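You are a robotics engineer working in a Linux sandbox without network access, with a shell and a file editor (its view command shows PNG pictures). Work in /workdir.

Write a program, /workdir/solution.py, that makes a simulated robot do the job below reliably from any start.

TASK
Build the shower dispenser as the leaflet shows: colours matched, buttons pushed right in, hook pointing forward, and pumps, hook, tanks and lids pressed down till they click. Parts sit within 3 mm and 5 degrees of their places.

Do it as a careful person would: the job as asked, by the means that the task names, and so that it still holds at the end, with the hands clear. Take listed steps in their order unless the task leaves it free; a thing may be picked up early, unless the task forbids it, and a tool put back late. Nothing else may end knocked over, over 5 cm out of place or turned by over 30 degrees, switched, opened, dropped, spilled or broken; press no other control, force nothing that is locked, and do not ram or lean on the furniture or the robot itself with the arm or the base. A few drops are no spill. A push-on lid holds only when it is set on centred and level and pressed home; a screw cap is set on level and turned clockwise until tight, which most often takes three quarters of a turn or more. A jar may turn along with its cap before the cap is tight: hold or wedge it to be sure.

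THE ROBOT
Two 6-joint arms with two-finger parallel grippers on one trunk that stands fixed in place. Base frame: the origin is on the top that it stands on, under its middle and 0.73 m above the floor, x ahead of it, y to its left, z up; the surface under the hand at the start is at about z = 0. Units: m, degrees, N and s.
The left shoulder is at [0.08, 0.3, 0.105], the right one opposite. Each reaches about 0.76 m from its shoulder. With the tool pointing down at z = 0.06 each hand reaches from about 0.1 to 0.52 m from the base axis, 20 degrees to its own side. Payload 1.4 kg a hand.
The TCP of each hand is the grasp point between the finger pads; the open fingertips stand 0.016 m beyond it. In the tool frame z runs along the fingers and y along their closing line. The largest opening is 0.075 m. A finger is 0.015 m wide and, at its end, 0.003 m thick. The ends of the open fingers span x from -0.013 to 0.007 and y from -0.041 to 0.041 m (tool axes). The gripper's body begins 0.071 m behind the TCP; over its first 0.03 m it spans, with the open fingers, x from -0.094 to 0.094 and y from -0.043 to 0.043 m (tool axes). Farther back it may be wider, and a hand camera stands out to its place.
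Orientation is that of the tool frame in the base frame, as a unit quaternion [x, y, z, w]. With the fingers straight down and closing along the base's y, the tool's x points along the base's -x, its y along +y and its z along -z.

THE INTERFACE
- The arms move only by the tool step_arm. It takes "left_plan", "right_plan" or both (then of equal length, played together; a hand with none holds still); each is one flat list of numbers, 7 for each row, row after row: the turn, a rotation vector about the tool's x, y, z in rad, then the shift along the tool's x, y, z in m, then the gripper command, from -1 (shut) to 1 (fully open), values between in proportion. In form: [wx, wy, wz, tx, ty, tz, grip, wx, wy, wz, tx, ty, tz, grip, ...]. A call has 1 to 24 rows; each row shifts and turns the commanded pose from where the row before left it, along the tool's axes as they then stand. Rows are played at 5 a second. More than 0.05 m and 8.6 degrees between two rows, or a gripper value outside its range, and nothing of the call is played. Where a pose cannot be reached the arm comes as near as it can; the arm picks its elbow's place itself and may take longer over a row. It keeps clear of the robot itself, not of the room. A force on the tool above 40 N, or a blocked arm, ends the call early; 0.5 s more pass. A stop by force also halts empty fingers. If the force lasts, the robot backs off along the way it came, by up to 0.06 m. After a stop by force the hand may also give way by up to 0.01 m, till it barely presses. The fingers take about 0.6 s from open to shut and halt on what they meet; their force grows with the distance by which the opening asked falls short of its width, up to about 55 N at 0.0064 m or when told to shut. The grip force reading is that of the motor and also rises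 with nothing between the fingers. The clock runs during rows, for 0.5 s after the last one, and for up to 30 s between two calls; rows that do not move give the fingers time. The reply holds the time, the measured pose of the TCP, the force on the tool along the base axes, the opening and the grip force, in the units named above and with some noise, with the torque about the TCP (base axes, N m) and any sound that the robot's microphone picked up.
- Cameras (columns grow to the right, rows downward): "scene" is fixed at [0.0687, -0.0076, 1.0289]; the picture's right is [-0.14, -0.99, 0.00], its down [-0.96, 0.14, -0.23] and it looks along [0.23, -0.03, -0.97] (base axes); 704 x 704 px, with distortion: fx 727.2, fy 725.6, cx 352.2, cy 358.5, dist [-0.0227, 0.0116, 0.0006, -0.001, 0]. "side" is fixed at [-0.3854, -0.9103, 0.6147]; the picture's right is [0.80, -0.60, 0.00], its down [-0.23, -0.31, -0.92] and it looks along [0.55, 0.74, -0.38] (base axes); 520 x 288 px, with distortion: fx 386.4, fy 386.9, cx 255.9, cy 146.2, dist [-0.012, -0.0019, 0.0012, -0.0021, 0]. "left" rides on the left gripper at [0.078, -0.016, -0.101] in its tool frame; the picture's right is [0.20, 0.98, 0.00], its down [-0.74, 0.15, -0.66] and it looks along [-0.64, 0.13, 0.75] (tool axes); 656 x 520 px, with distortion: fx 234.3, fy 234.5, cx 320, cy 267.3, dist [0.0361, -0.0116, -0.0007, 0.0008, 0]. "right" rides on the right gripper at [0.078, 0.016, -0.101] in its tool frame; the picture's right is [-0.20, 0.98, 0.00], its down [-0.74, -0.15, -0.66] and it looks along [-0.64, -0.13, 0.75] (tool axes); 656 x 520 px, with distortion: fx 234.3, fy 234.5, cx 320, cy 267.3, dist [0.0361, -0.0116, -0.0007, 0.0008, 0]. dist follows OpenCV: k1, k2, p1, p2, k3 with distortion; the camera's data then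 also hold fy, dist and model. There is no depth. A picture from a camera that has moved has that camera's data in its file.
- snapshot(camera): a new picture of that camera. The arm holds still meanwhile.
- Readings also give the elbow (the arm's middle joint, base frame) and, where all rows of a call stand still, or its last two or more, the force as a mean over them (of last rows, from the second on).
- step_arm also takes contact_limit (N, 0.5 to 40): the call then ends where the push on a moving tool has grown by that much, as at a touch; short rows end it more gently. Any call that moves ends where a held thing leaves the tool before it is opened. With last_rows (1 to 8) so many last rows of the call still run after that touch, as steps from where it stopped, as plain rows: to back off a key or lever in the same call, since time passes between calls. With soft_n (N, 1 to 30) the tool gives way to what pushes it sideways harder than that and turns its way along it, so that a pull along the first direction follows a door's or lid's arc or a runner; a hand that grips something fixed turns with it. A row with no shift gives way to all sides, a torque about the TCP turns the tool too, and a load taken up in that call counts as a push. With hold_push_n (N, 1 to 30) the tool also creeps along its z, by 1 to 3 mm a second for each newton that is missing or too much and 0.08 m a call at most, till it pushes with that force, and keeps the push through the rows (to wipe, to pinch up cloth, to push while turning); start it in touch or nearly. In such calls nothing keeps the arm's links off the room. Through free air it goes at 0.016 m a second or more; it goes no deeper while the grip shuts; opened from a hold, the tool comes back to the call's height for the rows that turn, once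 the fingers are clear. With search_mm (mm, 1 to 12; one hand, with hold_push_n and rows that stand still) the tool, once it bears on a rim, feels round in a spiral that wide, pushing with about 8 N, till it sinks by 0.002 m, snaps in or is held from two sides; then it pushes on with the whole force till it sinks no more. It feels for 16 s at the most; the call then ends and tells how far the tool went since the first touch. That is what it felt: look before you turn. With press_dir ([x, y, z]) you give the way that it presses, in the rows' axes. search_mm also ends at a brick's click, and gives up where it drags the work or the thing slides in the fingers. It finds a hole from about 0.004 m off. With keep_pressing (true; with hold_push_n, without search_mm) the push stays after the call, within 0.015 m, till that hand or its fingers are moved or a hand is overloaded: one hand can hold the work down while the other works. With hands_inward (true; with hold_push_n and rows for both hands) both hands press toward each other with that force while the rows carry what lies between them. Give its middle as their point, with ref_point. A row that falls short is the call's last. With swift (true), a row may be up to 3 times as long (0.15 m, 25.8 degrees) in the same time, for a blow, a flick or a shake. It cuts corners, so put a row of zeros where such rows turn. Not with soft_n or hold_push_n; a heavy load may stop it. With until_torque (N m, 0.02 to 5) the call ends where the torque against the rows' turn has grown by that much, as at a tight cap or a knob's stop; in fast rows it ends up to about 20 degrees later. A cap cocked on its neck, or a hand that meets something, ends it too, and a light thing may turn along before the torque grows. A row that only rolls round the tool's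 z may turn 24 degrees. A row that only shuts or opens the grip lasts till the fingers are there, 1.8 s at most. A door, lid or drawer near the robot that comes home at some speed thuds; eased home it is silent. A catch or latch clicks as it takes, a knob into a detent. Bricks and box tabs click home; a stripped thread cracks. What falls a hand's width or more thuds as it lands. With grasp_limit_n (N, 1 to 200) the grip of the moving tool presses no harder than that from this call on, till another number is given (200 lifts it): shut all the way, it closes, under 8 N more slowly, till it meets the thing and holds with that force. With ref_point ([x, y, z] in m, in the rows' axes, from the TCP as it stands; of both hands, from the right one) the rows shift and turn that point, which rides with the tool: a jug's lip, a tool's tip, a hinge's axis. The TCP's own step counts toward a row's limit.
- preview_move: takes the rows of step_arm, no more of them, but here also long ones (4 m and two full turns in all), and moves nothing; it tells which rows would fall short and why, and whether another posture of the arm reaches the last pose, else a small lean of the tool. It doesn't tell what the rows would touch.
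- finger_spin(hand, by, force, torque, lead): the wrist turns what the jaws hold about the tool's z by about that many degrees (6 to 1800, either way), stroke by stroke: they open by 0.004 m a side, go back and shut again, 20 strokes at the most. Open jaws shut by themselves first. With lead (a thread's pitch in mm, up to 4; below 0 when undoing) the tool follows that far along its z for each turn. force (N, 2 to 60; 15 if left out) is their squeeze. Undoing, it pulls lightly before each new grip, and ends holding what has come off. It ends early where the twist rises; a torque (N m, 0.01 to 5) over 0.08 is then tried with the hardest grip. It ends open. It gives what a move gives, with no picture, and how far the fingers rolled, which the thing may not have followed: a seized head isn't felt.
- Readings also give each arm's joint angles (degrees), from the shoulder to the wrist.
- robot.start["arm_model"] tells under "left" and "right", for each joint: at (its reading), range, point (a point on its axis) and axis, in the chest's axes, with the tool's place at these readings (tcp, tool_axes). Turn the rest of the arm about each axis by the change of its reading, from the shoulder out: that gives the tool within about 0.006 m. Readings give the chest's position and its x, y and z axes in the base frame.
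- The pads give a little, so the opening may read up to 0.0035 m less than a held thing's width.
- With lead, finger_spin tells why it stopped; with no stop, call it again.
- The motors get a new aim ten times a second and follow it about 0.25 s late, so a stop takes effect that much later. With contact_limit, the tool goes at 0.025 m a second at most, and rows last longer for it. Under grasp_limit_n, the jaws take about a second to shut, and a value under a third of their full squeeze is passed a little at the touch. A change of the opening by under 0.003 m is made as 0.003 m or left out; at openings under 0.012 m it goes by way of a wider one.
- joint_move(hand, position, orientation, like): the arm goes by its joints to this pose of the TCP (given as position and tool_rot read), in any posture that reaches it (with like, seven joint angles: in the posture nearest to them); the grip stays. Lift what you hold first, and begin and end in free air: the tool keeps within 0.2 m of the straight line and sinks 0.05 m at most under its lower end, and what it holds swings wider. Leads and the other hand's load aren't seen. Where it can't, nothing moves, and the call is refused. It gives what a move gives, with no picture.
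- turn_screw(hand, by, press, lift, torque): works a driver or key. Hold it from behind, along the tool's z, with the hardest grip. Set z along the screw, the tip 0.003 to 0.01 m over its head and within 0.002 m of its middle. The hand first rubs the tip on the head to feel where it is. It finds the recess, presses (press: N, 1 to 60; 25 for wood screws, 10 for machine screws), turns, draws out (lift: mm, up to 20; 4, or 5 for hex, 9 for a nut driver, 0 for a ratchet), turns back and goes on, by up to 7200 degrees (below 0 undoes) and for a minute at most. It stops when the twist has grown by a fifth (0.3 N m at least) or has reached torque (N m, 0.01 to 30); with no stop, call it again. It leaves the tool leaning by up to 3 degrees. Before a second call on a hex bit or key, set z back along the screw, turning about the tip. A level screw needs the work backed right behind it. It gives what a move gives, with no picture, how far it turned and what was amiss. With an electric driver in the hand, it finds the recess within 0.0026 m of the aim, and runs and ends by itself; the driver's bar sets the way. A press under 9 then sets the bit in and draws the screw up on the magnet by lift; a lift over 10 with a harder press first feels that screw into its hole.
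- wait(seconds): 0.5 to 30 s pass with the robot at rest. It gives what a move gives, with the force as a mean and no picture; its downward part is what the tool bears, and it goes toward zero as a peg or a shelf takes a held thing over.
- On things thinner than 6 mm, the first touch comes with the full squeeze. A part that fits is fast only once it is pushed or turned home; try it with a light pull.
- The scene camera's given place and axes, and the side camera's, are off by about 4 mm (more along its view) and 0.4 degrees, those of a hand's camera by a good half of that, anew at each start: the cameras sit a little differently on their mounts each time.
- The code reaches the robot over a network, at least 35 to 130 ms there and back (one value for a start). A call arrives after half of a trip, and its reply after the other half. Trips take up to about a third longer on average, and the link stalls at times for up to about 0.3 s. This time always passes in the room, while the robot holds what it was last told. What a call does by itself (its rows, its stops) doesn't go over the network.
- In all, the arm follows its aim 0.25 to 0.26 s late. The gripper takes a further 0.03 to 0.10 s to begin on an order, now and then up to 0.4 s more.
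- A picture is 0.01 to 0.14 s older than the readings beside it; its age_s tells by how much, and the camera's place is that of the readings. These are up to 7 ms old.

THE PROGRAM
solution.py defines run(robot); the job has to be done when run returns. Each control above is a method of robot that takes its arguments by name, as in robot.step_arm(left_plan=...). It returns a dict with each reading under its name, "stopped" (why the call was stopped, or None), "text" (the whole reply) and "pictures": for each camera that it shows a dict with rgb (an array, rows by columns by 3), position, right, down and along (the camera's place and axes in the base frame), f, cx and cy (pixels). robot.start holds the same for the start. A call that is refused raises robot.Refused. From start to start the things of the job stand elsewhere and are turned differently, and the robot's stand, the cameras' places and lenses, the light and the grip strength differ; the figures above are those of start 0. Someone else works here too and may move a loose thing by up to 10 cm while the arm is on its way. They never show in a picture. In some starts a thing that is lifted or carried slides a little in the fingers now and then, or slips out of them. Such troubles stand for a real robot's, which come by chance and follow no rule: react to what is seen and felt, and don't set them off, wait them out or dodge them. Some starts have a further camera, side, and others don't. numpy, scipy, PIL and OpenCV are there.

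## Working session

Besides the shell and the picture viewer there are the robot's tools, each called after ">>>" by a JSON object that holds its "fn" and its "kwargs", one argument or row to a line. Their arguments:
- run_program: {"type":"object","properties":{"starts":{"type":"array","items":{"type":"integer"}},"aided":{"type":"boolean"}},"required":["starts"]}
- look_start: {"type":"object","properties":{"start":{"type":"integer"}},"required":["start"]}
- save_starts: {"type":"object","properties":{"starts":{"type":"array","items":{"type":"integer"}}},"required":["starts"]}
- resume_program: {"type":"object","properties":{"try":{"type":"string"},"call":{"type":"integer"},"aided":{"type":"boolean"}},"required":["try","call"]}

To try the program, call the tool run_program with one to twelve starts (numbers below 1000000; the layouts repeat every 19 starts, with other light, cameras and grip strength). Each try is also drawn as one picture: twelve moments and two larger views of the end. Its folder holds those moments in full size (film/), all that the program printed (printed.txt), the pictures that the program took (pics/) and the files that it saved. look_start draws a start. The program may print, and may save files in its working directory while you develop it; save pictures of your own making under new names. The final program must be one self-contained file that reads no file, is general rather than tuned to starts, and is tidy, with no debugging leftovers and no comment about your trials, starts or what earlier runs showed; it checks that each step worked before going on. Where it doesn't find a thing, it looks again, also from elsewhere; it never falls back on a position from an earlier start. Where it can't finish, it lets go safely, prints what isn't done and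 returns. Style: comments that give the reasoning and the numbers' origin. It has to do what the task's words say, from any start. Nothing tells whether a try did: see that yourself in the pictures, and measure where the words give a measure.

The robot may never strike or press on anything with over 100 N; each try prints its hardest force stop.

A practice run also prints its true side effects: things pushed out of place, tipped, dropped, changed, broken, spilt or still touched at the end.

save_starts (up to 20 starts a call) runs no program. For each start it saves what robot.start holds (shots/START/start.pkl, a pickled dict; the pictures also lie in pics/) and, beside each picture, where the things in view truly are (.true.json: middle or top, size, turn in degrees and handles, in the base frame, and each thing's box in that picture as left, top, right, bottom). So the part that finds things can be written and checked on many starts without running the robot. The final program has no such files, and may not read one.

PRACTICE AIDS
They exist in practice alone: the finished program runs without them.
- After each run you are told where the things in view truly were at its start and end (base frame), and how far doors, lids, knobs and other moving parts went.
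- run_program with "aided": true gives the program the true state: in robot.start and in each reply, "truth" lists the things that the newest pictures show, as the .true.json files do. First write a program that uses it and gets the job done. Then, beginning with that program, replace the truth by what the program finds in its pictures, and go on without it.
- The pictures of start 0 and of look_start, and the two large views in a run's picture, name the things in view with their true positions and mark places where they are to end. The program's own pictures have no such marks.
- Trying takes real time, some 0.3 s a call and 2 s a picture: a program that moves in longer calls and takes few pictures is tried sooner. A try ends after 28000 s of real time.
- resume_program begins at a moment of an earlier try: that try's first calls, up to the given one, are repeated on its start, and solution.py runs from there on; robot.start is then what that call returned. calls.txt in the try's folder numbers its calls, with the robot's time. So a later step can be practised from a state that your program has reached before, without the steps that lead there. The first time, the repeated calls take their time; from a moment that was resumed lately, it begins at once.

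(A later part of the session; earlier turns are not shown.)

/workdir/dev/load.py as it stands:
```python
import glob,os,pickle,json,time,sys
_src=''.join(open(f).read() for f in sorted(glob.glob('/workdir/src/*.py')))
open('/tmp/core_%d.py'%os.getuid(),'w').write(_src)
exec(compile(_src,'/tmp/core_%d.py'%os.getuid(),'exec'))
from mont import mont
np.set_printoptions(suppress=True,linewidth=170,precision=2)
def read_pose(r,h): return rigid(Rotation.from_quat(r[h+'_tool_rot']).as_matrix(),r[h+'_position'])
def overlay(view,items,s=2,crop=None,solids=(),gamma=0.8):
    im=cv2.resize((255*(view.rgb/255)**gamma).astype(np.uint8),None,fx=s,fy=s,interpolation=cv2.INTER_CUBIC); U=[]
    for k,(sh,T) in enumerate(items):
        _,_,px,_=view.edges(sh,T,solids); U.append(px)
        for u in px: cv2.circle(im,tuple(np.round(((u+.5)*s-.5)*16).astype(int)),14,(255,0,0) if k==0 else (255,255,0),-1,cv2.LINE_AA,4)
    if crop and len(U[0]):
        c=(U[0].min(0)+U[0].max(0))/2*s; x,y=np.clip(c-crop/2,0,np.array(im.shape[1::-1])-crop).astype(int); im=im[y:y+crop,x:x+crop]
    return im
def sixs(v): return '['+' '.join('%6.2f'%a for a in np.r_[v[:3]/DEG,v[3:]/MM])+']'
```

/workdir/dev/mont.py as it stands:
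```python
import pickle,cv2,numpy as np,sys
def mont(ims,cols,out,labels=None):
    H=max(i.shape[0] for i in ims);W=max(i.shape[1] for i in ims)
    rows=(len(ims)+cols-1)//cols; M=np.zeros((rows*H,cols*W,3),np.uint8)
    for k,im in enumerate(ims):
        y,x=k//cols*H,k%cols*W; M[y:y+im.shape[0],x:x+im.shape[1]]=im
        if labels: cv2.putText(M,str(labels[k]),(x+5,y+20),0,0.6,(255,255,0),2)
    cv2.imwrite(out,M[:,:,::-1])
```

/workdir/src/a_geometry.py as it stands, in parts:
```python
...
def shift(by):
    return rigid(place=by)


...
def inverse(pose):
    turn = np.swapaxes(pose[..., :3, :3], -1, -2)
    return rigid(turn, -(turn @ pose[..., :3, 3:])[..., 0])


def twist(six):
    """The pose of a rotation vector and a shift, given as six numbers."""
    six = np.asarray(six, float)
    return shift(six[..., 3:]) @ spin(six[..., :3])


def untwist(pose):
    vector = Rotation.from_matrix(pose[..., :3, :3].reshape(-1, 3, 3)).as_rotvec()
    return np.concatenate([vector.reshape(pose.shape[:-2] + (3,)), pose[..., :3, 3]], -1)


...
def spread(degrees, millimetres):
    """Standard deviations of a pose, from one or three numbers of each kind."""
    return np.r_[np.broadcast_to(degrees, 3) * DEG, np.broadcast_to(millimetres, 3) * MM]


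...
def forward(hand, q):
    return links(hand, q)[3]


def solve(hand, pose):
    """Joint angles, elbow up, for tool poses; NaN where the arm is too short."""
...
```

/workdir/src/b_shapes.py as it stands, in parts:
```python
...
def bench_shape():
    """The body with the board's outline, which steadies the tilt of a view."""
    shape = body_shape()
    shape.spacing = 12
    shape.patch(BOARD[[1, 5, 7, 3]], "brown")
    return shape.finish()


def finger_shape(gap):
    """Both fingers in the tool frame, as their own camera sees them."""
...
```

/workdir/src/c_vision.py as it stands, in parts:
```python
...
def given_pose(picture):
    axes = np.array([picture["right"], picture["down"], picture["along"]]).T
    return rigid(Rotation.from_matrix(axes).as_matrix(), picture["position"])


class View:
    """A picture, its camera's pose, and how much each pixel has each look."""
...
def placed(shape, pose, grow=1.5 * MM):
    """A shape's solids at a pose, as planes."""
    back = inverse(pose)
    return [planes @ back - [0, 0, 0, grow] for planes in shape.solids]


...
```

>>> {"fn": "run_program", "kwargs": {
  "starts": [1,6,14],
  "aided": true
}}

```text
start 1: the program crashed; ended at 71 s after 54 calls; force stops 0; side effects: none; picture: runs/005_start1/film.png
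truly, at the start (base frame, m): blue push button middle [0.226, -0.324, 0.023], turned -95.0 degrees; pink push button middle [0.218, 0.113, 0.023], turned -90.0 degrees; green push button middle [0.252, 0.262, 0.023], turned -32.0 degrees; pump unit middle [0.415, -0.134, 0.024], turned -130.0 degrees; blue shampoo tank middle [0.42, -0.199, 0.039], turned -2.0 degrees; blue tank lid middle [0.322, 0.28, 0.021], turned -90.0 degrees; pump unit middle [0.406, -0.08, 0.024], turned -160.0 degrees; pink conditioner tank middle [0.455, 0.279, 0.039], turned -35.0 degrees; pink tank lid middle [0.352, -0.407, 0.016], turned -162.0 degrees; pump unit middle [0.488, -0.26, 0.012], turned 54.0 degrees; green body wash tank middle [0.393, 0.173, 0.039], turned 174.0 degrees; green tank lid middle [0.308, -0.319, 0.021], turned 180.0 degrees; flannel hook middle [0.277, -0.196, 0.02], turned -80.0 degrees; small yellow t-shirt middle [0.407, 0.479, 0.028], its own corners (two of the hem, then the upper outer ends) [[0.344, 0.497, 0.002], [0.373, 0.41, 0.002], [0.403, 0.383, 0.001], [0.363, 0.561, 0.001]], the middle of its top edge [0.507, 0.458, 0.002], 20% lying open; dispenser body middle [0.318, -0.038, 0.057], turned -90.0 degrees; brown work board middle [0.322, -0.025, 0.01], turned -90.0 degrees
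truly, at the end (base frame, m): blue push button middle [0.226, -0.324, 0.023], turned -95.0 degrees; pink push button middle [0.218, 0.113, 0.023], turned -90.0 degrees; green push button middle [0.252, 0.262, 0.023], turned -32.0 degrees; pump unit middle [0.415, -0.134, 0.024], turned -130.0 degrees; blue shampoo tank middle [0.42, -0.199, 0.039], turned -2.0 degrees; blue tank lid middle [0.322, 0.28, 0.021], turned -90.0 degrees; pump unit middle [0.406, -0.08, 0.024], turned -160.0 degrees; pink conditioner tank middle [0.455, 0.279, 0.039], turned -35.0 degrees; pink tank lid middle [0.352, -0.407, 0.016], turned -162.0 degrees; pump unit middle [0.488, -0.26, 0.012], turned 54.0 degrees; green body wash tank middle [0.393, 0.173, 0.039], turned 174.0 degrees; green tank lid middle [0.308, -0.319, 0.021], turned 180.0 degrees; flannel hook middle [0.277, -0.196, 0.02], turned -80.0 degrees; dispenser body middle [0.318, -0.038, 0.057], turned -90.0 degrees; brown work board middle [0.322, -0.025, 0.01], turned -90.0 degrees; dispenser leaflet middle [0.592, -0.025, 0.133], turned -90.0 degrees
Traceback (most recent call last):
  File "solution.py", line 23, in run
    R.rows(h,[q+sg*2.5*DEG]*3+[q]*3); R.snap(h,'back%d'%sg)
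    ~~~~~~^^^^^^^^^^^^^^^^^^^^^^^^^^
  File "/workdir/dev/rob1.py", line 19, in rows
    r=s.call('step_arm',**{h+'_plan':rows[i:i+24].ravel().tolist()},**k)
  File "/workdir/dev/rob1.py", line 10, in call
    r=getattr(s.r,name)(**k)
Refused: row 1 steps farther than a row can; nothing moved

start 6: the program crashed; ended at 83 s after 55 calls; force stops 0; side effects: none; picture: runs/005_start6/film.png
truly, at the start (base frame, m): blue push button middle [0.149, -0.266, 0.023], turned -117.0 degrees; pink push button middle [0.163, 0.201, 0.023], turned 29.0 degrees; green push button middle [0.163, 0.308, 0.023], turned -176.0 degrees; pump unit middle [0.355, -0.025, 0.024], turned -114.0 degrees; blue shampoo tank middle [0.321, -0.106, 0.039], turned 154.0 degrees; blue tank lid middle [0.238, 0.404, 0.021], turned 87.0 degrees; pump unit middle [0.273, 0.243, 0.024], turned 128.0 degrees; pink conditioner tank middle [0.344, 0.363, 0.039], turned 99.0 degrees; pink tank lid middle [0.359, -0.2, 0.021], turned 93.0 degrees; pump unit middle [0.285, -0.284, 0.024], turned -157.0 degrees; green body wash tank middle [0.356, 0.21, 0.039], turned -70.0 degrees; green tank lid middle [0.272, -0.2, 0.021], turned -90.0 degrees; flannel hook middle [0.184, -0.115, 0.036], turned -90.0 degrees; dispenser leaflet middle [0.535, 0.166, 0.133], turned -90.0 degrees; brown work board middle [0.272, 0.075, 0.01], turned -90.0 degrees; dispenser body middle [0.268, 0.062, 0.057], turned -90.0 degrees
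truly, at the end (base frame, m): blue push button middle [0.149, -0.266, 0.023], turned -117.0 degrees; pink push button middle [0.163, 0.201, 0.023], turned 29.0 degrees; green push button middle [0.163, 0.308, 0.023], turned -176.0 degrees; pump unit middle [0.355, -0.025, 0.024], turned -114.0 degrees; blue shampoo tank middle [0.321, -0.106, 0.039], turned 154.0 degrees; blue tank lid middle [0.238, 0.404, 0.021], turned 87.0 degrees; pump unit middle [0.273, 0.243, 0.024], turned 128.0 degrees; pink conditioner tank middle [0.344, 0.363, 0.039], turned 99.0 degrees; pink tank lid middle [0.359, -0.2, 0.021], turned 93.0 degrees; pump unit middle [0.285, -0.284, 0.024], turned -157.0 degrees; green body wash tank middle [0.356, 0.21, 0.039], turned -70.0 degrees; green tank lid middle [0.272, -0.2, 0.021], turned -90.0 degrees; flannel hook middle [0.184, -0.115, 0.036], turned -90.0 degrees; dispenser body middle [0.268, 0.062, 0.057], turned -90.0 degrees; brown work board middle [0.272, 0.075, 0.01], turned -90.0 degrees; dispenser leaflet middle [0.535, 0.166, 0.133], turned -90.0 degrees
Traceback (most recent call last):
  File "solution.py", line 23, in run
    R.rows(h,[q+sg*2.5*DEG]*3+[q]*3); R.snap(h,'back%d'%sg)
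    ~~~~~~^^^^^^^^^^^^^^^^^^^^^^^^^^
  File "/workdir/dev/rob1.py", line 19, in rows
    r=s.call('step_arm',**{h+'_plan':rows[i:i+24].ravel().tolist()},**k)
  File "/workdir/dev/rob1.py", line 10, in call
    r=getattr(s.r,name)(**k)
Refused: row 1 steps farther than a row can; nothing moved

start 14: the program crashed; ended at 52 s after 36 calls; force stops 0; side effects: none; picture: runs/005_start14/film.png
truly, at the start (base frame, m): blue push button middle [0.175, -0.229, 0.023], turned 20.0 degrees; pink push button middle [0.221, 0.249, 0.023], turned -119.0 degrees; green push button middle [0.156, 0.361, 0.023], turned 118.0 degrees; pump unit middle [0.407, -0.008, 0.024], turned 140.0 degrees; blue shampoo tank middle [0.305, -0.093, 0.039], turned 4.0 degrees; blue tank lid middle [0.272, 0.38, 0.021], turned -90.0 degrees; pump unit middle [0.342, 0.116, 0.024], turned 150.0 degrees; pink conditioner tank middle [0.392, 0.397, 0.039], turned -14.0 degrees; pink tank lid middle [0.378, -0.29, 0.02], turned -57.0 degrees; pump unit middle [0.095, 0.038, 0.012], turned 166.0 degrees; green body wash tank middle [0.39, 0.242, 0.039], turned -1.0 degrees; green tank lid middle [0.278, -0.233, 0.021], turned 83.0 degrees; flannel hook middle [0.178, -0.09, 0.02], turned 141.0 degrees; dispenser leaflet middle [0.542, 0.075, 0.133], turned -90.0 degrees; brown work board middle [0.272, 0.075, 0.01], turned -90.0 degrees; dispenser body middle [0.268, 0.062, 0.057], turned -90.0 degrees
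truly, at the end (base frame, m): blue push button middle [0.175, -0.229, 0.023], turned 20.0 degrees; pink push button middle [0.221, 0.249, 0.023], turned -119.0 degrees; green push button middle [0.156, 0.361, 0.023], turned 118.0 degrees; pump unit middle [0.407, -0.008, 0.024], turned 140.0 degrees; blue shampoo tank middle [0.305, -0.093, 0.039], turned 4.0 degrees; blue tank lid middle [0.272, 0.38, 0.021], turned -90.0 degrees; pump unit middle [0.342, 0.116, 0.024], turned 150.0 degrees; pink conditioner tank middle [0.392, 0.397, 0.039], turned -14.0 degrees; pink tank lid middle [0.378, -0.29, 0.02], turned -57.0 degrees; pump unit middle [0.095, 0.038, 0.012], turned 166.0 degrees; green body wash tank middle [0.39, 0.242, 0.039], turned -1.0 degrees; green tank lid middle [0.278, -0.233, 0.021], turned 83.0 degrees; flannel hook middle [0.178, -0.09, 0.02], turned 141.0 degrees; dispenser body middle [0.268, 0.062, 0.057], turned -90.0 degrees; brown work board middle [0.272, 0.075, 0.01], turned -90.0 degrees; dispenser leaflet middle [0.542, 0.075, 0.133], turned -90.0 degrees
Traceback (most recent call last):
  File "solution.py", line 23, in run
    R.rows(h,[q+sg*2.5*DEG]*3+[q]*3); R.snap(h,'back%d'%sg)
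    ~~~~~~^^^^^^^^^^^^^^^^^^^^^^^^^^
  File "/workdir/dev/rob1.py", line 19, in rows
    r=s.call('step_arm',**{h+'_plan':rows[i:i+24].ravel().tolist()},**k)
  File "/workdir/dev/rob1.py", line 10, in call
    r=getattr(s.r,name)(**k)
Refused: row 1 steps farther than a row can; nothing moved
```

```bash
cd /workdir; sed -i 's/sg\*2.5\*DEG/sg*1.9*DEG/' solution.py
```

```text
(no output)
```

>>> {"fn": "run_program", "kwargs": {
  "starts": [1,6,14],
  "aided": true
}}

```text
start 1: the program ran to its end; ended at 242 s after 200 calls; force stops 0; side effects: none; picture: runs/006_start1/film.png
truly, at the start (base frame, m): blue push button middle [0.226, -0.324, 0.023], turned -95.0 degrees; pink push button middle [0.218, 0.113, 0.023], turned -90.0 degrees; green push button middle [0.252, 0.262, 0.023], turned -32.0 degrees; pump unit middle [0.415, -0.134, 0.024], turned -130.0 degrees; blue shampoo tank middle [0.42, -0.199, 0.039], turned -2.0 degrees; blue tank lid middle [0.322, 0.28, 0.021], turned -90.0 degrees; pump unit middle [0.406, -0.08, 0.024], turned -160.0 degrees; pink conditioner tank middle [0.455, 0.279, 0.039], turned -35.0 degrees; pink tank lid middle [0.352, -0.407, 0.016], turned -162.0 degrees; pump unit middle [0.488, -0.26, 0.012], turned 54.0 degrees; green body wash tank middle [0.393, 0.173, 0.039], turned 174.0 degrees; green tank lid middle [0.308, -0.319, 0.021], turned 180.0 degrees; flannel hook middle [0.277, -0.196, 0.02], turned -80.0 degrees; small yellow t-shirt middle [0.407, 0.479, 0.028], its own corners (two of the hem, then the upper outer ends) [[0.344, 0.497, 0.002], [0.373, 0.41, 0.002], [0.403, 0.383, 0.001], [0.363, 0.561, 0.001]], the middle of its top edge [0.507, 0.458, 0.002], 20% lying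 open; dispenser body middle [0.318, -0.038, 0.057], turned -90.0 degrees; brown work board middle [0.322, -0.025, 0.01], turned -90.0 degrees
truly, at the end (base frame, m): blue push button middle [0.226, -0.324, 0.023], turned -95.0 degrees; pink push button middle [0.218, 0.113, 0.023], turned -90.0 degrees; green push button middle [0.252, 0.262, 0.023], turned -32.0 degrees; pump unit middle [0.415, -0.134, 0.024], turned -130.0 degrees; blue shampoo tank middle [0.366, -0.236, 0.039], turned 1.0 degrees; blue tank lid middle [0.322, 0.28, 0.021], turned -90.0 degrees; pump unit middle [0.406, -0.08, 0.024], turned -160.0 degrees; pink conditioner tank middle [0.455, 0.279, 0.039], turned -35.0 degrees; pink tank lid middle [0.352, -0.407, 0.016], turned -162.0 degrees; pump unit middle [0.488, -0.26, 0.012], turned 54.0 degrees; green body wash tank middle [0.393, 0.173, 0.039], turned 174.0 degrees; green tank lid middle [0.308, -0.319, 0.021], turned 180.0 degrees; flannel hook middle [0.277, -0.196, 0.02], turned -80.0 degrees

start 6: the program ran to its end; ended at 267 s after 201 calls; force stops 0; side effects: none; picture: runs/006_start6/film.png
truly, at the start (base frame, m): blue push button middle [0.149, -0.266, 0.023], turned -117.0 degrees; pink push button middle [0.163, 0.201, 0.023], turned 29.0 degrees; green push button middle [0.163, 0.308, 0.023], turned -176.0 degrees; pump unit middle [0.355, -0.025, 0.024], turned -114.0 degrees; blue shampoo tank middle [0.321, -0.106, 0.039], turned 154.0 degrees; blue tank lid middle [0.238, 0.404, 0.021], turned 87.0 degrees; pump unit middle [0.273, 0.243, 0.024], turned 128.0 degrees; pink conditioner tank middle [0.344, 0.363, 0.039], turned 99.0 degrees; pink tank lid middle [0.359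, -0.2, 0.021], turned 93.0 degrees; pump unit middle [0.285, -0.284, 0.024], turned -157.0 degrees; green body wash tank middle [0.356, 0.21, 0.039], turned -70.0 degrees; green tank lid middle [0.272, -0.2, 0.021], turned -90.0 degrees; flannel hook middle [0.184, -0.115, 0.036], turned -90.0 degrees; dispenser leaflet middle [0.535, 0.166, 0.133], turned -90.0 degrees; brown work board middle [0.272, 0.075, 0.01], turned -90.0 degrees; dispenser body middle [0.268, 0.062, 0.057], turned -90.0 degrees
truly, at the end (base frame, m): blue push button middle [0.149, -0.266, 0.023], turned -117.0 degrees; pink push button middle [0.163, 0.201, 0.023], turned 29.0 degrees; green push button middle [0.163, 0.308, 0.023], turned -176.0 degrees; pump unit middle [0.355, -0.025, 0.024], turned -114.0 degrees; blue shampoo tank middle [0.321, -0.106, 0.039], turned 154.0 degrees; blue tank lid middle [0.238, 0.404, 0.021], turned 87.0 degrees; pump unit middle [0.273, 0.243, 0.024], turned 128.0 degrees; pink conditioner tank middle [0.344, 0.363, 0.039], turned 99.0 degrees; pink tank lid middle [0.359, -0.2, 0.021], turned 93.0 degrees; pump unit middle [0.285, -0.284, 0.024], turned -157.0 degrees; green body wash tank middle [0.356, 0.21, 0.039], turned -70.0 degrees; green tank lid middle [0.272, -0.2, 0.021], turned -90.0 degrees; flannel hook middle [0.184, -0.115, 0.036], turned -90.0 degrees; dispenser body middle [0.268, 0.062, 0.057], turned -90.0 degrees; brown work board middle [0.272, 0.075, 0.01], turned -90.0 degrees; dispenser leaflet middle [0.535, 0.166, 0.133], turned -90.0 degrees
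!! None ["left hand out of reach, approached as far as the arm can: row 14 (row 14: the arm can't take that pose from this posture; short by 0.018 m and 6.0 degrees)"]

start 14: the program ran to its end; ended at 242 s after 201 calls; force stops 0; side effects: none; picture: runs/006_start14/film.png
truly, at the start (base frame, m): blue push button middle [0.175, -0.229, 0.023], turned 20.0 degrees; pink push button middle [0.221, 0.249, 0.023], turned -119.0 degrees; green push button middle [0.156, 0.361, 0.023], turned 118.0 degrees; pump unit middle [0.407, -0.008, 0.024], turned 140.0 degrees; blue shampoo tank middle [0.305, -0.093, 0.039], turned 4.0 degrees; blue tank lid middle [0.272, 0.38, 0.021], turned -90.0 degrees; pump unit middle [0.342, 0.116, 0.024], turned 150.0 degrees; pink conditioner tank middle [0.392, 0.397, 0.039], turned -14.0 degrees; pink tank lid middle [0.378, -0.29, 0.02], turned -57.0 degrees; pump unit middle [0.095, 0.038, 0.012], turned 166.0 degrees; green body wash tank middle [0.39, 0.242, 0.039], turned -1.0 degrees; green tank lid middle [0.278, -0.233, 0.021], turned 83.0 degrees; flannel hook middle [0.178, -0.09, 0.02], turned 141.0 degrees; dispenser leaflet middle [0.542, 0.075, 0.133], turned -90.0 degrees; brown work board middle [0.272, 0.075, 0.01], turned -90.0 degrees; dispenser body middle [0.268, 0.062, 0.057], turned -90.0 degrees
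truly, at the end (base frame, m): blue push button middle [0.175, -0.229, 0.023], turned 20.0 degrees; pink push button middle [0.221, 0.249, 0.023], turned -119.0 degrees; green push button middle [0.156, 0.361, 0.023], turned 118.0 degrees; pump unit middle [0.407, -0.008, 0.024], turned 140.0 degrees; blue shampoo tank middle [0.305, -0.093, 0.039], turned 4.0 degrees; blue tank lid middle [0.272, 0.38, 0.021], turned -90.0 degrees; pump unit middle [0.342, 0.116, 0.024], turned 150.0 degrees; pink conditioner tank middle [0.392, 0.397, 0.039], turned -14.0 degrees; pink tank lid middle [0.378, -0.29, 0.02], turned -57.0 degrees; pump unit middle [0.095, 0.038, 0.012], turned 166.0 degrees; green body wash tank middle [0.39, 0.242, 0.039], turned -1.0 degrees; green tank lid middle [0.278, -0.233, 0.021], turned 83.0 degrees; flannel hook middle [0.178, -0.09, 0.02], turned 141.0 degrees
```

```bash
cd /workdir/dev; cat > t11.py <<'EOF'
from load import *
L=pickle.load(open('../runs/006_start14/log.pkl','rb'))['log']
for i,(name,k,r,aim) in enumerate(L):
    if 'reach' in r['text']:
        h='left'; print(L[i-1][3][h]/DEG,aim[h]/DEG,solve(h,read_pose(r,h))/DEG,len(k['left_plan'])//7)
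        rows=np.reshape(k['left_plan'],(-1,7)); T=forward(h,L[i-1][3][h])
        for row in rows:
            T=T@twist(row[:6]); print(solve(h,T)/DEG)
for s in (1,6,14):
    L=pickle.load(open(f'../runs/006_start{s}/log.pkl','rb'))['log']; print(s)
    for n,(name,k,r,aim) in enumerate([l for l in L if l[1].get('tag')=='steps' or l[0]=='wait']):
        q0=np.array([30,15,90,50,20,20])*DEG
        if s==1 or n%4==1: print('%5.2f'%((aim['right']-q0)[0]/DEG),(solve('right',read_pose(r,'right'))-q0)/DEG,r['right_wrist_force'])
EOF
python3 t11.py
```

```text
1
 0.25 [ 0.07 -0.63  0.4   0.31 -0.3  -0.28] [-1.5, -2.1, -0.4]
 0.50 [ 0.34 -0.4   0.36  0.48  0.01  0.23] [0.0, -1.5, 1.3]
 0.75 [ 0.6  -0.11  0.86  0.51  0.26  0.47] [4.0, 2.9, 2.7]
 1.00 [0.8  0.05 1.39 0.59 0.67 0.86] [-3.0, -3.0, -0.9]
 1.25 [1.01 0.12 1.57 0.69 0.77 1.11] [-2.8, -4.0, 0.0]
 1.50 [1.25 0.53 1.68 0.84 0.72 1.02] [-0.2, -2.1, 1.4]
 1.75 [1.55 0.83 1.74 1.19 1.25 1.59] [0.7, -0.9, 0.4]
 2.00 [1.95 1.02 2.08 1.44 1.56 1.96] [-4.3, -3.5, -0.5]
 2.25 [2.   0.95 2.46 1.32 1.44 1.84] [1.1, -0.6, 2.0]
 2.50 [2.26 1.51 2.5  1.83 1.91 2.12] [-0.4, -1.2, 0.1]
 2.25 [2.25 1.7  2.47 1.83 1.96 2.13] [-2.1, -2.9, -0.7]
 2.00 [2.1  1.65 2.52 1.8  1.95 2.22] [-0.6, 0.0, 0.1]
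 1.75 [2.   1.62 2.58 1.75 1.94 2.24] [-0.4, -1.0, -0.3]
 1.50 [1.97 1.57 2.58 1.7  1.79 1.97] [2.1, 3.1, 0.5]
 1.25 [1.71 1.53 2.28 1.38 1.61 1.74] [-0.4, 1.1, -1.6]
 1.00 [1.42 1.21 1.85 1.23 1.53 1.4 ] [4.7, 3.5, 1.7]
 0.75 [1.16 1.08 1.76 1.23 1.21 1.04] [-2.1, 0.0, -3.1]
 0.50 [0.94 0.89 1.63 0.98 1.19 1.05] [-0.5, -0.1, -1.3]
 0.25 [0.52 0.55 1.45 0.56 0.79 0.65] [-1.2, 0.0, -0.9]
 0.00 [0.19 0.3  1.23 0.41 0.39 0.29] [-1.1, 0.3, -1.4]
-0.25 [0.   0.12 0.78 0.17 0.04 0.01] [-1.8, 0.8, -1.5]
-0.50 [-0.04  0.25  0.06  0.28  0.16  0.08] [-1.3, -0.1, -2.4]
-0.75 [-0.39 -0.07 -0.02 -0.03 -0.37 -0.4 ] [4.4, 2.2, -0.4]
-1.00 [-0.7  -0.47 -0.3  -0.49 -0.79 -0.71] [4.1, 5.4, 0.9]
-0.90 [-0.65 -0.42 -0.39 -0.49 -0.62 -0.7 ] [1.0, 1.6, -0.2]
-0.80 [-0.63 -0.61 -0.16 -0.81 -0.62 -0.75] [4.1, 2.0, 1.7]
-0.70 [-0.68 -0.63 -0.16 -0.81 -0.64 -0.79] [4.8, 3.3, 2.0]
-0.60 [-0.39 -0.64 -0.01 -0.79 -0.61 -0.72] [7.6, 4.4, 3.5]
-0.50 [-0.49 -0.64  0.05 -0.77 -0.69 -0.78] [2.9, 2.4, 2.0]
-0.40 [-0.5  -0.56  0.11 -0.44 -0.58 -0.49] [-3.5, -0.8, -2.3]
-0.30 [-0.35 -0.51  0.05 -0.39 -0.54 -0.47] [0.9, -0.8, -0.4]
-0.20 [-0.36 -0.58  0.19 -0.48 -0.57 -0.59] [-1.7, -1.6, -0.7]
-0.10 [-0.33 -0.61  0.22 -0.52 -0.66 -0.54] [1.5, 0.0, 1.4]
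 0.00 [-0.19 -0.52  0.24 -0.34 -0.43 -0.28] [1.8, 0.8, 1.3]
 0.10 [-0.16 -0.51  0.28 -0.28 -0.46 -0.23] [2.0, 0.2, 0.9]
 0.20 [ 0.01 -0.43  0.23  0.12 -0.14  0.06] [-2.6, -1.5, -1.6]
 0.30 [ 0.01 -0.49  0.35  0.04 -0.16 -0.05] [2.0, 0.4, 2.6]
 0.40 [ 0.3  -0.62  0.56 -0.13  0.12  0.04] [-0.1, 0.0, 1.2]
 0.50 [ 0.28 -0.4   0.65  0.23  0.11  0.28] [-1.5, -1.4, -0.1]
 0.60 [ 0.3  -0.41  0.66  0.23  0.12  0.3 ] [1.7, -0.6, 0.3]
 0.70 [ 0.34 -0.37  0.77  0.19  0.07  0.25] [0.4, -0.8, 0.8]
 0.80 [ 0.41 -0.38  0.92  0.33  0.11  0.36] [1.1, -0.2, 1.6]
 0.90 [0.72 0.04 1.02 0.77 0.6  0.74] [-1.5, -2.1, -0.2]
 1.00 [0.74 0.07 1.07 0.7  0.61 0.77] [-0.9, -1.9, 0.7]
 1.10 [0.87 0.05 1.11 0.63 0.51 0.67] [0.2, -1.3, 1.6]
 1.20 [0.97 0.27 1.17 0.86 0.63 0.96] [-3.0, -3.0, -1.3]
 1.30 [1.14 0.71 1.46 1.21 0.86 1.3 ] [2.7, 0.3, 0.9]
 1.40 [1.2  0.66 1.51 1.15 0.76 1.26] [1.2, 0.3, 0.7]
 1.40 [1.23 0.66 1.54 1.14 0.77 1.28] [-0.1, -0.2, 1.7]
6
 0.50 [ 0.45 -0.16 -0.04  0.2  -0.08  0.39] [-2.7, -2.6, 0.0]
 1.50 [1.43 0.71 1.02 1.44 1.23 1.48] [3.3, 2.5, 2.6]
 2.50 [2.2  1.69 2.02 2.17 2.01 2.17] [-3.5, -2.6, -0.2]
 1.50 [1.86 1.79 1.53 2.27 1.85 1.8 ] [3.5, 4.4, 1.0]
 0.50 [1.02 1.58 0.66 1.78 1.37 1.21] [0.0, 0.3, -1.9]
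-0.50 [-0.2   0.37 -0.37  0.52  0.07 -0.19] [3.8, 2.9, -0.3]
-0.80 [-0.45 -0.31 -0.69 -0.03 -0.34 -0.4 ] [3.8, 3.4, 1.0]
-0.40 [-0.39 -0.33 -0.58 -0.11 -0.34 -0.46] [3.6, 3.3, 1.2]
 0.00 [-0.15 -0.3  -0.22 -0.16 -0.22 -0.19] [1.1, 0.5, 0.6]
 0.40 [ 0.04 -0.28 -0.24  0.4  -0.23  0.11] [0.2, -0.7, 1.4]
 0.80 [0.56 0.2  0.13 0.88 0.17 0.57] [-0.6, -1.0, 0.5]
 1.20 [0.86 0.53 0.64 1.19 0.54 0.89] [1.0, -1.8, 1.3]
14
 0.50 [ 0.45 -0.3   0.76 -0.06 -0.13  0.48] [-0.4, -0.6, 0.5]
 1.50 [1.3  0.64 1.34 0.74 0.89 0.96] [1.2, 0.1, 1.9]
 2.50 [2.16 1.95 2.44 2.32 1.81 2.1 ] [-2.7, -2.3, -0.6]
 1.50 [1.79 1.92 1.98 1.74 1.7  1.89] [-2.0, -0.6, -2.1]
 0.50 [0.6  1.4  1.21 0.99 0.69 0.72] [0.5, 0.9, -2.1]
-0.50 [-0.28  0.45 -0.31 -0.14 -0.12 -0.32] [5.8, 5.0, 1.6]
-0.80 [-0.78 -0.16 -0.8  -0.62 -0.55 -0.79] [1.8, 1.3, 0.1]
-0.40 [-0.65 -0.14 -0.84 -0.52 -0.69 -0.85] [3.3, 1.5, 0.6]
 0.00 [-0.29 -0.25  0.03 -0.62 -0.51 -0.41] [-0.2, 0.4, 0.6]
 0.40 [ 0.18 -0.14  0.23  0.24 -0.16  0.09] [1.0, 0.3, 1.0]
 0.80 [0.55 0.09 0.64 0.56 0.07 0.35] [2.3, 0.8, 1.9]
 1.20 [1.12 0.62 1.07 0.85 0.84 1.12] [0.2, -0.3, 1.2]
```

```bash
cd /workdir/dev; cat > t11.py <<'EOF'
from load import *
L=pickle.load(open('../runs/006_start6/log.pkl','rb'))['log']
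for i,(name,k,r,aim) in enumerate(L):
    if 'reach' in r['text']:
        h='left'; print(L[i-1][3][h]/DEG,aim[h]/DEG,solve(h,read_pose(r,h))/DEG,len(k['left_plan'])//7)
        rows=np.reshape(k['left_plan'],(-1,7)); T=forward(h,L[i-1][3][h])
        for row in rows[:16]:
            T=T@twist(row[:6]); print(solve(h,T)/DEG)
for s in (6,):
    L=pickle.load(open(f'../runs/006_start{s}/log.pkl','rb'))['log']; print(s); p=None
    for n,(name,k,r,aim) in enumerate([l for l in L if l[1].get('tag')=='steps' or l[0]=='wait']):
        A=forward('right',aim['right']); M=read_pose(r,'right'); 
        if p is not None: print('%6.1f'%r['time'],(A-p[0])[:3,3]/MM,(M-p[1])[:3,3]/MM,(M-A)[:3,3]/MM,r['right_joint angles'])
        p=A,M
EOF
python3 t11.py
```

```text
[-75.05 -43.53 140.07  39.66 -17.38 105.29] [-15. -65.  70.  80.   0.   0.] [-53.45 -54.95 100.01  63.54 -19.    42.01] 24
[-72.44 -44.46 137.02  41.42 -16.62 100.71]
[-69.83 -45.4  133.98  43.17 -15.87  96.13]
[-67.22 -46.33 130.93  44.92 -15.11  91.55]
[-64.61 -47.26 127.88  46.68 -14.35  86.98]
[-62.   -48.2  124.84  48.43 -13.6   82.4 ]
[-59.39 -49.13 121.79  50.19 -12.84  77.82]
[-56.78 -50.06 118.74  51.94 -12.09  73.24]
[-54.17 -51.   115.7   53.69 -11.33  68.67]
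[-51.55 -51.93 112.65  55.45 -10.58  64.09]
[-48.94 -52.86 109.6   57.2   -9.82  59.51]
[-46.33 -53.8  106.56  58.95  -9.07  54.93]
[-43.72 -54.73 103.51  60.71  -8.31  50.35]
[-41.11 -55.66 100.47  62.46  -7.56  45.78]
[ 141.5   -32.01  100.38  186.6     6.8  -138.8 ]
[ 144.11  -28.28   97.98  187.49    6.04 -143.38]
[ 146.72  -24.56   95.61  188.36    5.29 -147.96]
6
 220.0 [-2.16  0.13 -3.11] [-0.5 -0.2 -0.9] [2.28 2.77 7.25] [30.5, 14.8, 0.0, 90.0, 50.2, 110.0, 20.5]
 220.8 [-2.18  0.1  -3.08] [-1.   0.  -1.4] [3.46 2.67 8.93] [30.6, 14.9, 0.0, 90.1, 50.3, 110.0, 20.6]
 221.7 [-2.2   0.07 -3.04] [-2.7 -1.3 -4. ] [2.96 1.3  7.97] [30.8, 15.3, 0.0, 90.3, 50.9, 110.6, 20.9]
 222.5 [-2.21  0.04 -3.  ] [-1.4  0.6 -1.5] [3.77 1.85 9.47] [31.0, 15.5, 0.0, 90.4, 51.1, 110.7, 21.0]
 223.4 [-2.23  0.02 -2.96] [-4.2 -0.4 -5. ] [1.79 1.44 7.43] [31.4, 15.7, 0.0, 91.1, 51.4, 111.2, 21.5]
 224.2 [-2.24 -0.01 -2.93] [-1.1 -0.1 -1.5] [2.93 1.35 8.86] [31.5, 15.9, 0.0, 91.1, 51.6, 111.2, 21.4]
 225.1 [-2.25 -0.04 -2.89] [-2.6 -0.1 -5.3] [2.59 1.29 6.45] [31.8, 16.3, 0.0, 91.5, 51.8, 111.7, 21.9]
 226.0 [-2.27 -0.07 -2.85] [-2.2  0.5 -2.5] [2.65 1.86 6.8 ] [32.0, 16.6, 0.0, 91.7, 52.0, 111.6, 22.0]
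 226.8 [-2.28 -0.1  -2.81] [-1.6 -0.9 -2.2] [3.33 1.06 7.41] [32.2, 16.7, 0.0, 92.0, 52.1, 112.0, 22.1]
 227.7 [2.28 0.1  2.81] [-0.5  0.  -0.9] [0.55 0.96 3.7 ] [32.2, 16.8, 0.0, 92.0, 52.3, 112.0, 22.2]
 228.5 [2.27 0.07 2.85] [ 0.7 -0.9  0.4] [-1.01 -0.01  1.25] [32.0, 16.8, 0.0, 92.0, 52.3, 112.0, 22.2]
 229.4 [2.25 0.04 2.89] [ 0.4 -0.8  0.2] [-2.87 -0.85 -1.44] [31.9, 16.8, 0.0, 92.0, 52.3, 111.9, 22.1]
 230.3 [2.24 0.01 2.93] [1.7 0.7 2. ] [-3.41 -0.16 -2.37] [31.9, 16.7, 0.0, 91.7, 52.1, 111.9, 21.8]
 231.3 [ 2.23 -0.02  2.96] [ 0.8 -0.3  0.3] [-4.83 -0.45 -5.03] [31.7, 16.7, 0.0, 91.6, 52.0, 111.6, 21.7]
 232.1 [ 2.21 -0.04  3.  ] [ 2.  -0.3  1.6] [-5.04 -0.7  -6.43] [31.5, 16.7, 0.0, 91.2, 52.0, 111.5, 21.7]
 233.0 [ 2.2  -0.07  3.04] [3.  0.1 2.5] [-4.24 -0.53 -6.97] [31.2, 16.7, 0.0, 90.9, 51.7, 111.4, 21.2]
 233.9 [ 2.18 -0.1   3.08] [ 1.  -0.9  1.5] [-5.42 -1.33 -8.55] [31.0, 16.5, 0.0, 90.8, 51.7, 111.4, 21.2]
 234.7 [ 2.16 -0.13  3.11] [3.4 0.7 4.9] [-4.19 -0.49 -6.76] [30.6, 16.2, 0.0, 90.1, 51.5, 110.6, 20.8]
 235.6 [ 2.15 -0.16  3.15] [ 1.9 -0.1  2.5] [-4.43 -0.43 -7.41] [30.4, 16.0, 0.0, 90.0, 51.1, 110.5, 20.4]
 236.4 [ 2.13 -0.19  3.19] [ 2.3 -0.3  2.9] [-4.26 -0.54 -7.7 ] [30.2, 15.8, 0.0, 89.7, 51.0, 110.4, 20.3]
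 237.2 [ 2.11 -0.22  3.22] [ 2.4 -1.1  3.6] [-3.97 -1.42 -7.32] [29.8, 15.4, 0.0, 89.6, 50.6, 110.1, 19.8]
 238.1 [ 2.09 -0.25  3.26] [ 0.7 -0.9  2.6] [-5.36 -2.07 -7.98] [29.6, 15.1, 0.0, 89.4, 50.6, 110.0, 19.7]
 239.0 [ 2.07 -0.28  3.3 ] [2.2 1.2 3. ] [-5.23 -0.59 -8.28] [29.5, 14.7, 0.0, 89.4, 50.0, 109.6, 19.5]
 239.8 [-0.83  0.11 -1.32] [0.1 0.7 0.2] [-4.31 -0.01 -6.76] [29.6, 14.7, 0.0, 89.4, 49.9, 109.7, 19.5]
 240.7 [-0.83  0.11 -1.32] [ 0.1 -0.1  0.8] [-3.38 -0.22 -4.64] [29.6, 14.6, 0.0, 89.4, 49.8, 109.7, 19.5]
 241.5 [-0.83  0.11 -1.31] [ 0.   0.1 -0.3] [-2.54 -0.23 -3.63] [29.6, 14.7, 0.0, 89.4, 49.9, 109.7, 19.5]
 242.4 [-0.84  0.1  -1.31] [ 0.  -0.1  0.2] [-1.71 -0.43 -2.12] [29.6, 14.7, 0.0, 89.4, 49.8, 109.7, 19.5]
 243.2 [-0.84  0.1  -1.3 ] [-0.7  1.2 -0.4] [-1.57  0.68 -1.22] [29.8, 14.7, 0.0, 89.4, 49.9, 109.7, 19.5]
 244.1 [-0.84  0.09 -1.29] [ 0.4 -0.9  0.2] [-0.33 -0.31  0.27] [29.7, 14.7, 0.0, 89.5, 49.8, 109.7, 19.5]
 245.0 [-0.84  0.09 -1.29] [-0.2  0.4 -0.2] [ 0.31 -0.    1.36] [29.7, 14.7, 0.0, 89.5, 49.9, 109.7, 19.5]
 245.9 [-0.85  0.08 -1.28] [-1.3  0.3 -1.9] [-0.14  0.22  0.74] [29.8, 14.7, 0.0, 89.7, 49.9, 109.8, 19.8]
 246.8 [-0.85  0.08 -1.28] [ 0.  -0.1  0. ] [0.71 0.04 2.02] [29.8, 14.7, 0.0, 89.7, 49.9, 109.7, 19.8]
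 247.6 [-0.85  0.07 -1.27] [-0.1  0.2  0. ] [1.47 0.17 3.29] [29.8, 14.7, 0.0, 89.8, 49.9, 109.7, 19.8]
 248.5 [-0.86  0.07 -1.26] [-0.6  0.1 -0.1] [1.72 0.2  4.45] [29.9, 14.7, 0.0, 89.7, 50.0, 109.7, 19.8]
 249.4 [-0.86  0.06 -1.26] [-0.6  0.6 -0.2] [1.98 0.74 5.51] [30.0, 14.7, 0.0, 89.8, 50.0, 109.7, 19.9]
 250.2 [-0.86  0.06 -1.25] [-0.3  0.1 -0.2] [2.54 0.78 6.56] [30.0, 14.7, 0.0, 89.8, 50.1, 109.8, 20.2]
 251.1 [-0.87  0.05 -1.25] [-1.  -0.4 -0.2] [2.41 0.32 7.61] [30.0, 14.7, 0.0, 89.8, 50.3, 109.8, 20.2]
 252.0 [-0.87  0.05 -1.24] [-1.2  0.2 -1.9] [2.08 0.47 6.95] [30.3, 14.7, 0.0, 90.2, 50.3, 110.2, 20.2]
 252.8 [-0.87  0.04 -1.24] [-2.   0.1 -2. ] [0.95 0.53 6.19] [30.4, 14.9, 0.0, 90.2, 50.7, 110.2, 20.6]
 253.7 [-0.87  0.04 -1.23] [-0.1  0.1 -0.1] [1.72 0.59 7.32] [30.4, 14.9, 0.0, 90.2, 50.7, 110.2, 20.6]
 254.5 [-0.88  0.04 -1.22] [-0.6  0.6 -1.5] [2.   1.15 7.04] [30.5, 15.1, 0.0, 90.3, 50.8, 110.2, 20.6]
 255.4 [-0.88  0.03 -1.22] [-0.5  0.  -0.4] [2.37 1.12 7.86] [30.8, 15.1, 0.0, 90.4, 50.8, 110.6, 20.6]
 256.2 [-0.88  0.03 -1.21] [-0.7 -0.3 -1.7] [2.56 0.8  7.37] [30.8, 15.2, 0.0, 90.6, 50.8, 110.6, 20.9]
 257.1 [-0.88  0.02 -1.21] [-0.5  0.1 -0.3] [2.94 0.87 8.27] [30.8, 15.2, 0.0, 90.6, 50.8, 110.6, 20.9]
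 258.0 [-0.89  0.02 -1.2 ] [-1.6 -0.3 -2.6] [2.22 0.56 6.87] [30.9, 15.5, 0.0, 90.7, 51.2, 110.6, 20.9]
 258.8 [-0.89  0.01 -1.19] [-0.7 -0.8 -1. ] [ 2.41 -0.25  7.07] [30.9, 15.5, 0.0, 90.9, 51.2, 110.6, 20.9]
 259.7 [-0.89  0.01 -1.19] [-1.7  0.8 -1.2] [1.6  0.54 7.05] [31.2, 15.7, 0.0, 90.9, 51.5, 111.1, 21.3]
 262.3 [0. 0. 0.] [ 0.   0.  -0.3] [1.6  0.54 6.75] [31.2, 15.8, 0.0, 90.9, 51.5, 111.1, 21.4]
```

```bash
cd /workdir
cd dev; cat > t14.py <<'EOF'
from load import *
from scipy.optimize import least_squares
s=int(sys.argv[1]); D=pickle.load(open(f'../runs/006_start{s}/log.pkl','rb')); P=D['pics']
B=shift(np.array([t for t in P[0]['truth'] if t['name']=='dispenser body'][0]['centre'])*[1,1,0]); bench=bench_shape(); out={}
for h in SIDE:
    ps=[p for p in P if p['cam']==h]; fs=finger_shape(0.0751)
    Cs=[inverse(read_pose(p['state'],h))@given_pose(p['pic']) for p in ps]; C0=Cs[0]@twist(np.mean([untwist(inverse(Cs[0])@c) for c in Cs],0))
    vs=[View(p['pic'],C0) for p in ps]; f=fit(vs[:8],fs,np.eye(4),spread(0.25,[1.7,1.7,3]),C0); C=inverse(f.pose)@C0
    print(h,'mount %.2f'%f.score,sixs(untwist(inverse(C0)@C)))
    off=np.zeros(6); obs=[]
    for k,(p,v) in enumerate(zip(ps,vs)):
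        q=solve(h,read_pose(p['state'],h)); H=forward(h,q+off); v.pose=H@C; v.solids=placed(fs,H)
        if len(obs)<2:
            best=None; rng=np.random.default_rng(0)
            for tr in range(12):
                H1=forward(h,q+off+rng.normal(size=6)*[1.5,.7,.7,1.5,2.5,2.5]*DEG*(tr>0)); v.pose=H1@C; v.solids=placed(fs,H1)
                g=fit([v],bench,B,spread(1.5,6),v.pose)
                if best is None or g.score>best[0].score: best=g,H1
            g,H=best
        else: g=fit([v],bench,B,spread(0.7,3),H)
        Ht=B@inverse(g.pose)@H; v.pose=Ht@C; v.solids=placed(fs,Ht); g=fit([v],bench,B,spread(0.5,2),Ht); Ht=B@inverse(g.pose)@Ht
        if g.score>0.45: 
            obs.append((q,Ht,g.weight,p['tag'],p['aim'][h]))
            Q=np.array([o[0] for o in obs]); HT=np.array([o[1] for o in obs])
            off=least_squares(lambda o:np.r_[(untwist(inverse(forward(h,Q+o))@HT)/spread(0.3,1.5)).ravel(),o/(3*DEG)],off).x
        print('%.2f'%g.score,end=' ')
    print('\n',off/DEG); out[h]=obs
pickle.dump(out,open(f'cal{s}.pkl','wb'))
EOF
(python3 t14.py 1; python3 t14.py 6) > /tmp/a.txt & python3 t14.py 14; wait; cat /tmp/a.txt
```

```text
Traceback (most recent call last):
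  File "/workdir/dev/t14.py", line 4, in <module>
    B=shift(np.array([t for t in P[0]['truth'] if t['name']=='dispenser body'][0]['centre'])*[1,1,0]); bench=bench_shape(); out={}
                     ~~~~~~~~~~~~~~~~~~~~~~~~~~~~~~~~~~~~~~~~~~~~~~~~~~~~~~~~~^^^
IndexError: list index out of range
Traceback (most recent call last):
  File "/workdir/dev/t14.py", line 4, in <module>
    B=shift(np.array([t for t in P[0]['truth'] if t['name']=='dispenser body'][0]['centre'])*[1,1,0]); bench=bench_shape(); out={}
                     ~~~~~~~~~~~~~~~~~~~~~~~~~~~~~~~~~~~~~~~~~~~~~~~~~~~~~~~~~^^^
IndexError: list index out of range
Traceback (most recent call last):
  File "/workdir/dev/t14.py", line 4, in <module>
    B=shift(np.array([t for t in P[0]['truth'] if t['name']=='dispenser body'][0]['centre'])*[1,1,0]); bench=bench_shape(); out={}
                     ~~~~~~~~~~~~~~~~~~~~~~~~~~~~~~~~~~~~~~~~~~~~~~~~~~~~~~~~~^^^
IndexError: list index out of range
```

```bash
cd /workdir/dev; sed -i "s/^B=shift(np.array(\[t for t in P\[0\]\['truth'\] if/B=shift(np.array([t for t in json.load(open(f'..\/shots\/{s}\/pics\/000_scene.true.json'))['things'] if/" t14.py; (python3 t14.py 1; python3 t14.py 6) > /tmp/a.txt & python3 t14.py 14; wait; cat /tmp/a.txt
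```

```text
left mount 0.88 [  0.22   0.09   0.24   2.67  -2.13  -2.88]
0.62 0.60 0.80 0.60 0.56 0.68 0.72 0.79 0.73 0.59 0.53 0.67 0.76 0.69 0.65 0.64 0.59 0.61 0.82 0.61 0.65 0.62 0.59 0.66 0.76 0.71 0.76 0.75 0.69 0.50 0.74 0.76 0.81 0.50 0.51 0.49 
 [-0.3   0.51 -0.04  0.47 -1.35  0.54]
right mount 0.87 [  0.14   0.07   0.14   1.38   1.57   4.23]
0.81 0.76 0.80 0.65 0.66 0.88 0.73 0.73 0.73 0.67 0.68 0.70 0.72 0.64 0.74 0.84 0.82 0.82 0.73 0.70 0.82 0.79 0.83 0.80 0.86 0.86 0.83 0.70 0.79 0.88 0.64 0.62 0.68 0.70 0.74 0.72 
 [-0.17  1.19 -0.83  1.21  0.92 -2.69]
left mount 0.92 [  0.14  -0.04   0.01  -0.36  -0.52   0.70]
0.74 0.66 0.88 0.84 0.64 0.75 0.77 0.78 0.78 0.87 0.87 0.65 0.73 0.64 0.69 0.64 0.65 0.65 0.81 0.64 0.71 0.85 0.84 0.74 0.81 0.82 0.83 0.78 0.68 0.61 0.66 0.82 0.73 0.76 0.75 0.71 
 [-2.71 -2.44  2.69 -4.44 -2.86 -8.83]
right mount 0.91 [  0.12  -0.16  -0.04   0.02   0.74  -1.16]
0.82 0.70 0.72 0.83 0.74 0.64 0.68 0.69 0.67 0.60 0.80 0.84 0.68 0.75 0.72 0.64 0.68 0.66 0.68 0.86 0.65 0.84 0.86 0.85 0.69 0.69 0.67 0.84 0.85 0.87 0.88 0.91 0.67 0.79 0.74 0.82 
 [ 1.41 -2.06  1.55 -2.8   0.54  1.32]
left mount 0.81 [  0.11   0.19  -0.03   1.03   1.18  -0.65]
0.52 0.59 0.63 0.62 0.64 0.78 0.63 0.63 0.63 0.74 0.58 0.60 0.70 0.77 0.79 0.85 0.84 0.84 0.60 0.70 0.79 0.71 0.61 0.62 0.69 0.71 0.65 0.80 0.85 0.59 0.80 0.83 0.77 0.78 0.74 0.80 
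 [ 0.19 -0.14  0.07  0.63 -0.45 -1.59]
right mount 0.77 [  0.12   0.16   0.07  -0.29  -0.71   3.22]
0.78 0.83 0.62 0.75 0.75 0.83 0.77 0.78 0.76 0.66 0.72 0.77 0.79 0.88 0.71 0.87 0.89 0.89 0.81 0.65 0.62 0.67 0.66 0.76 0.79 0.82 0.79 0.68 0.61 0.66 0.84 0.78 0.82 0.70 0.74 0.70 
 [ 0.65  0.25  0.09 -0.12  1.29 -0.94]
```

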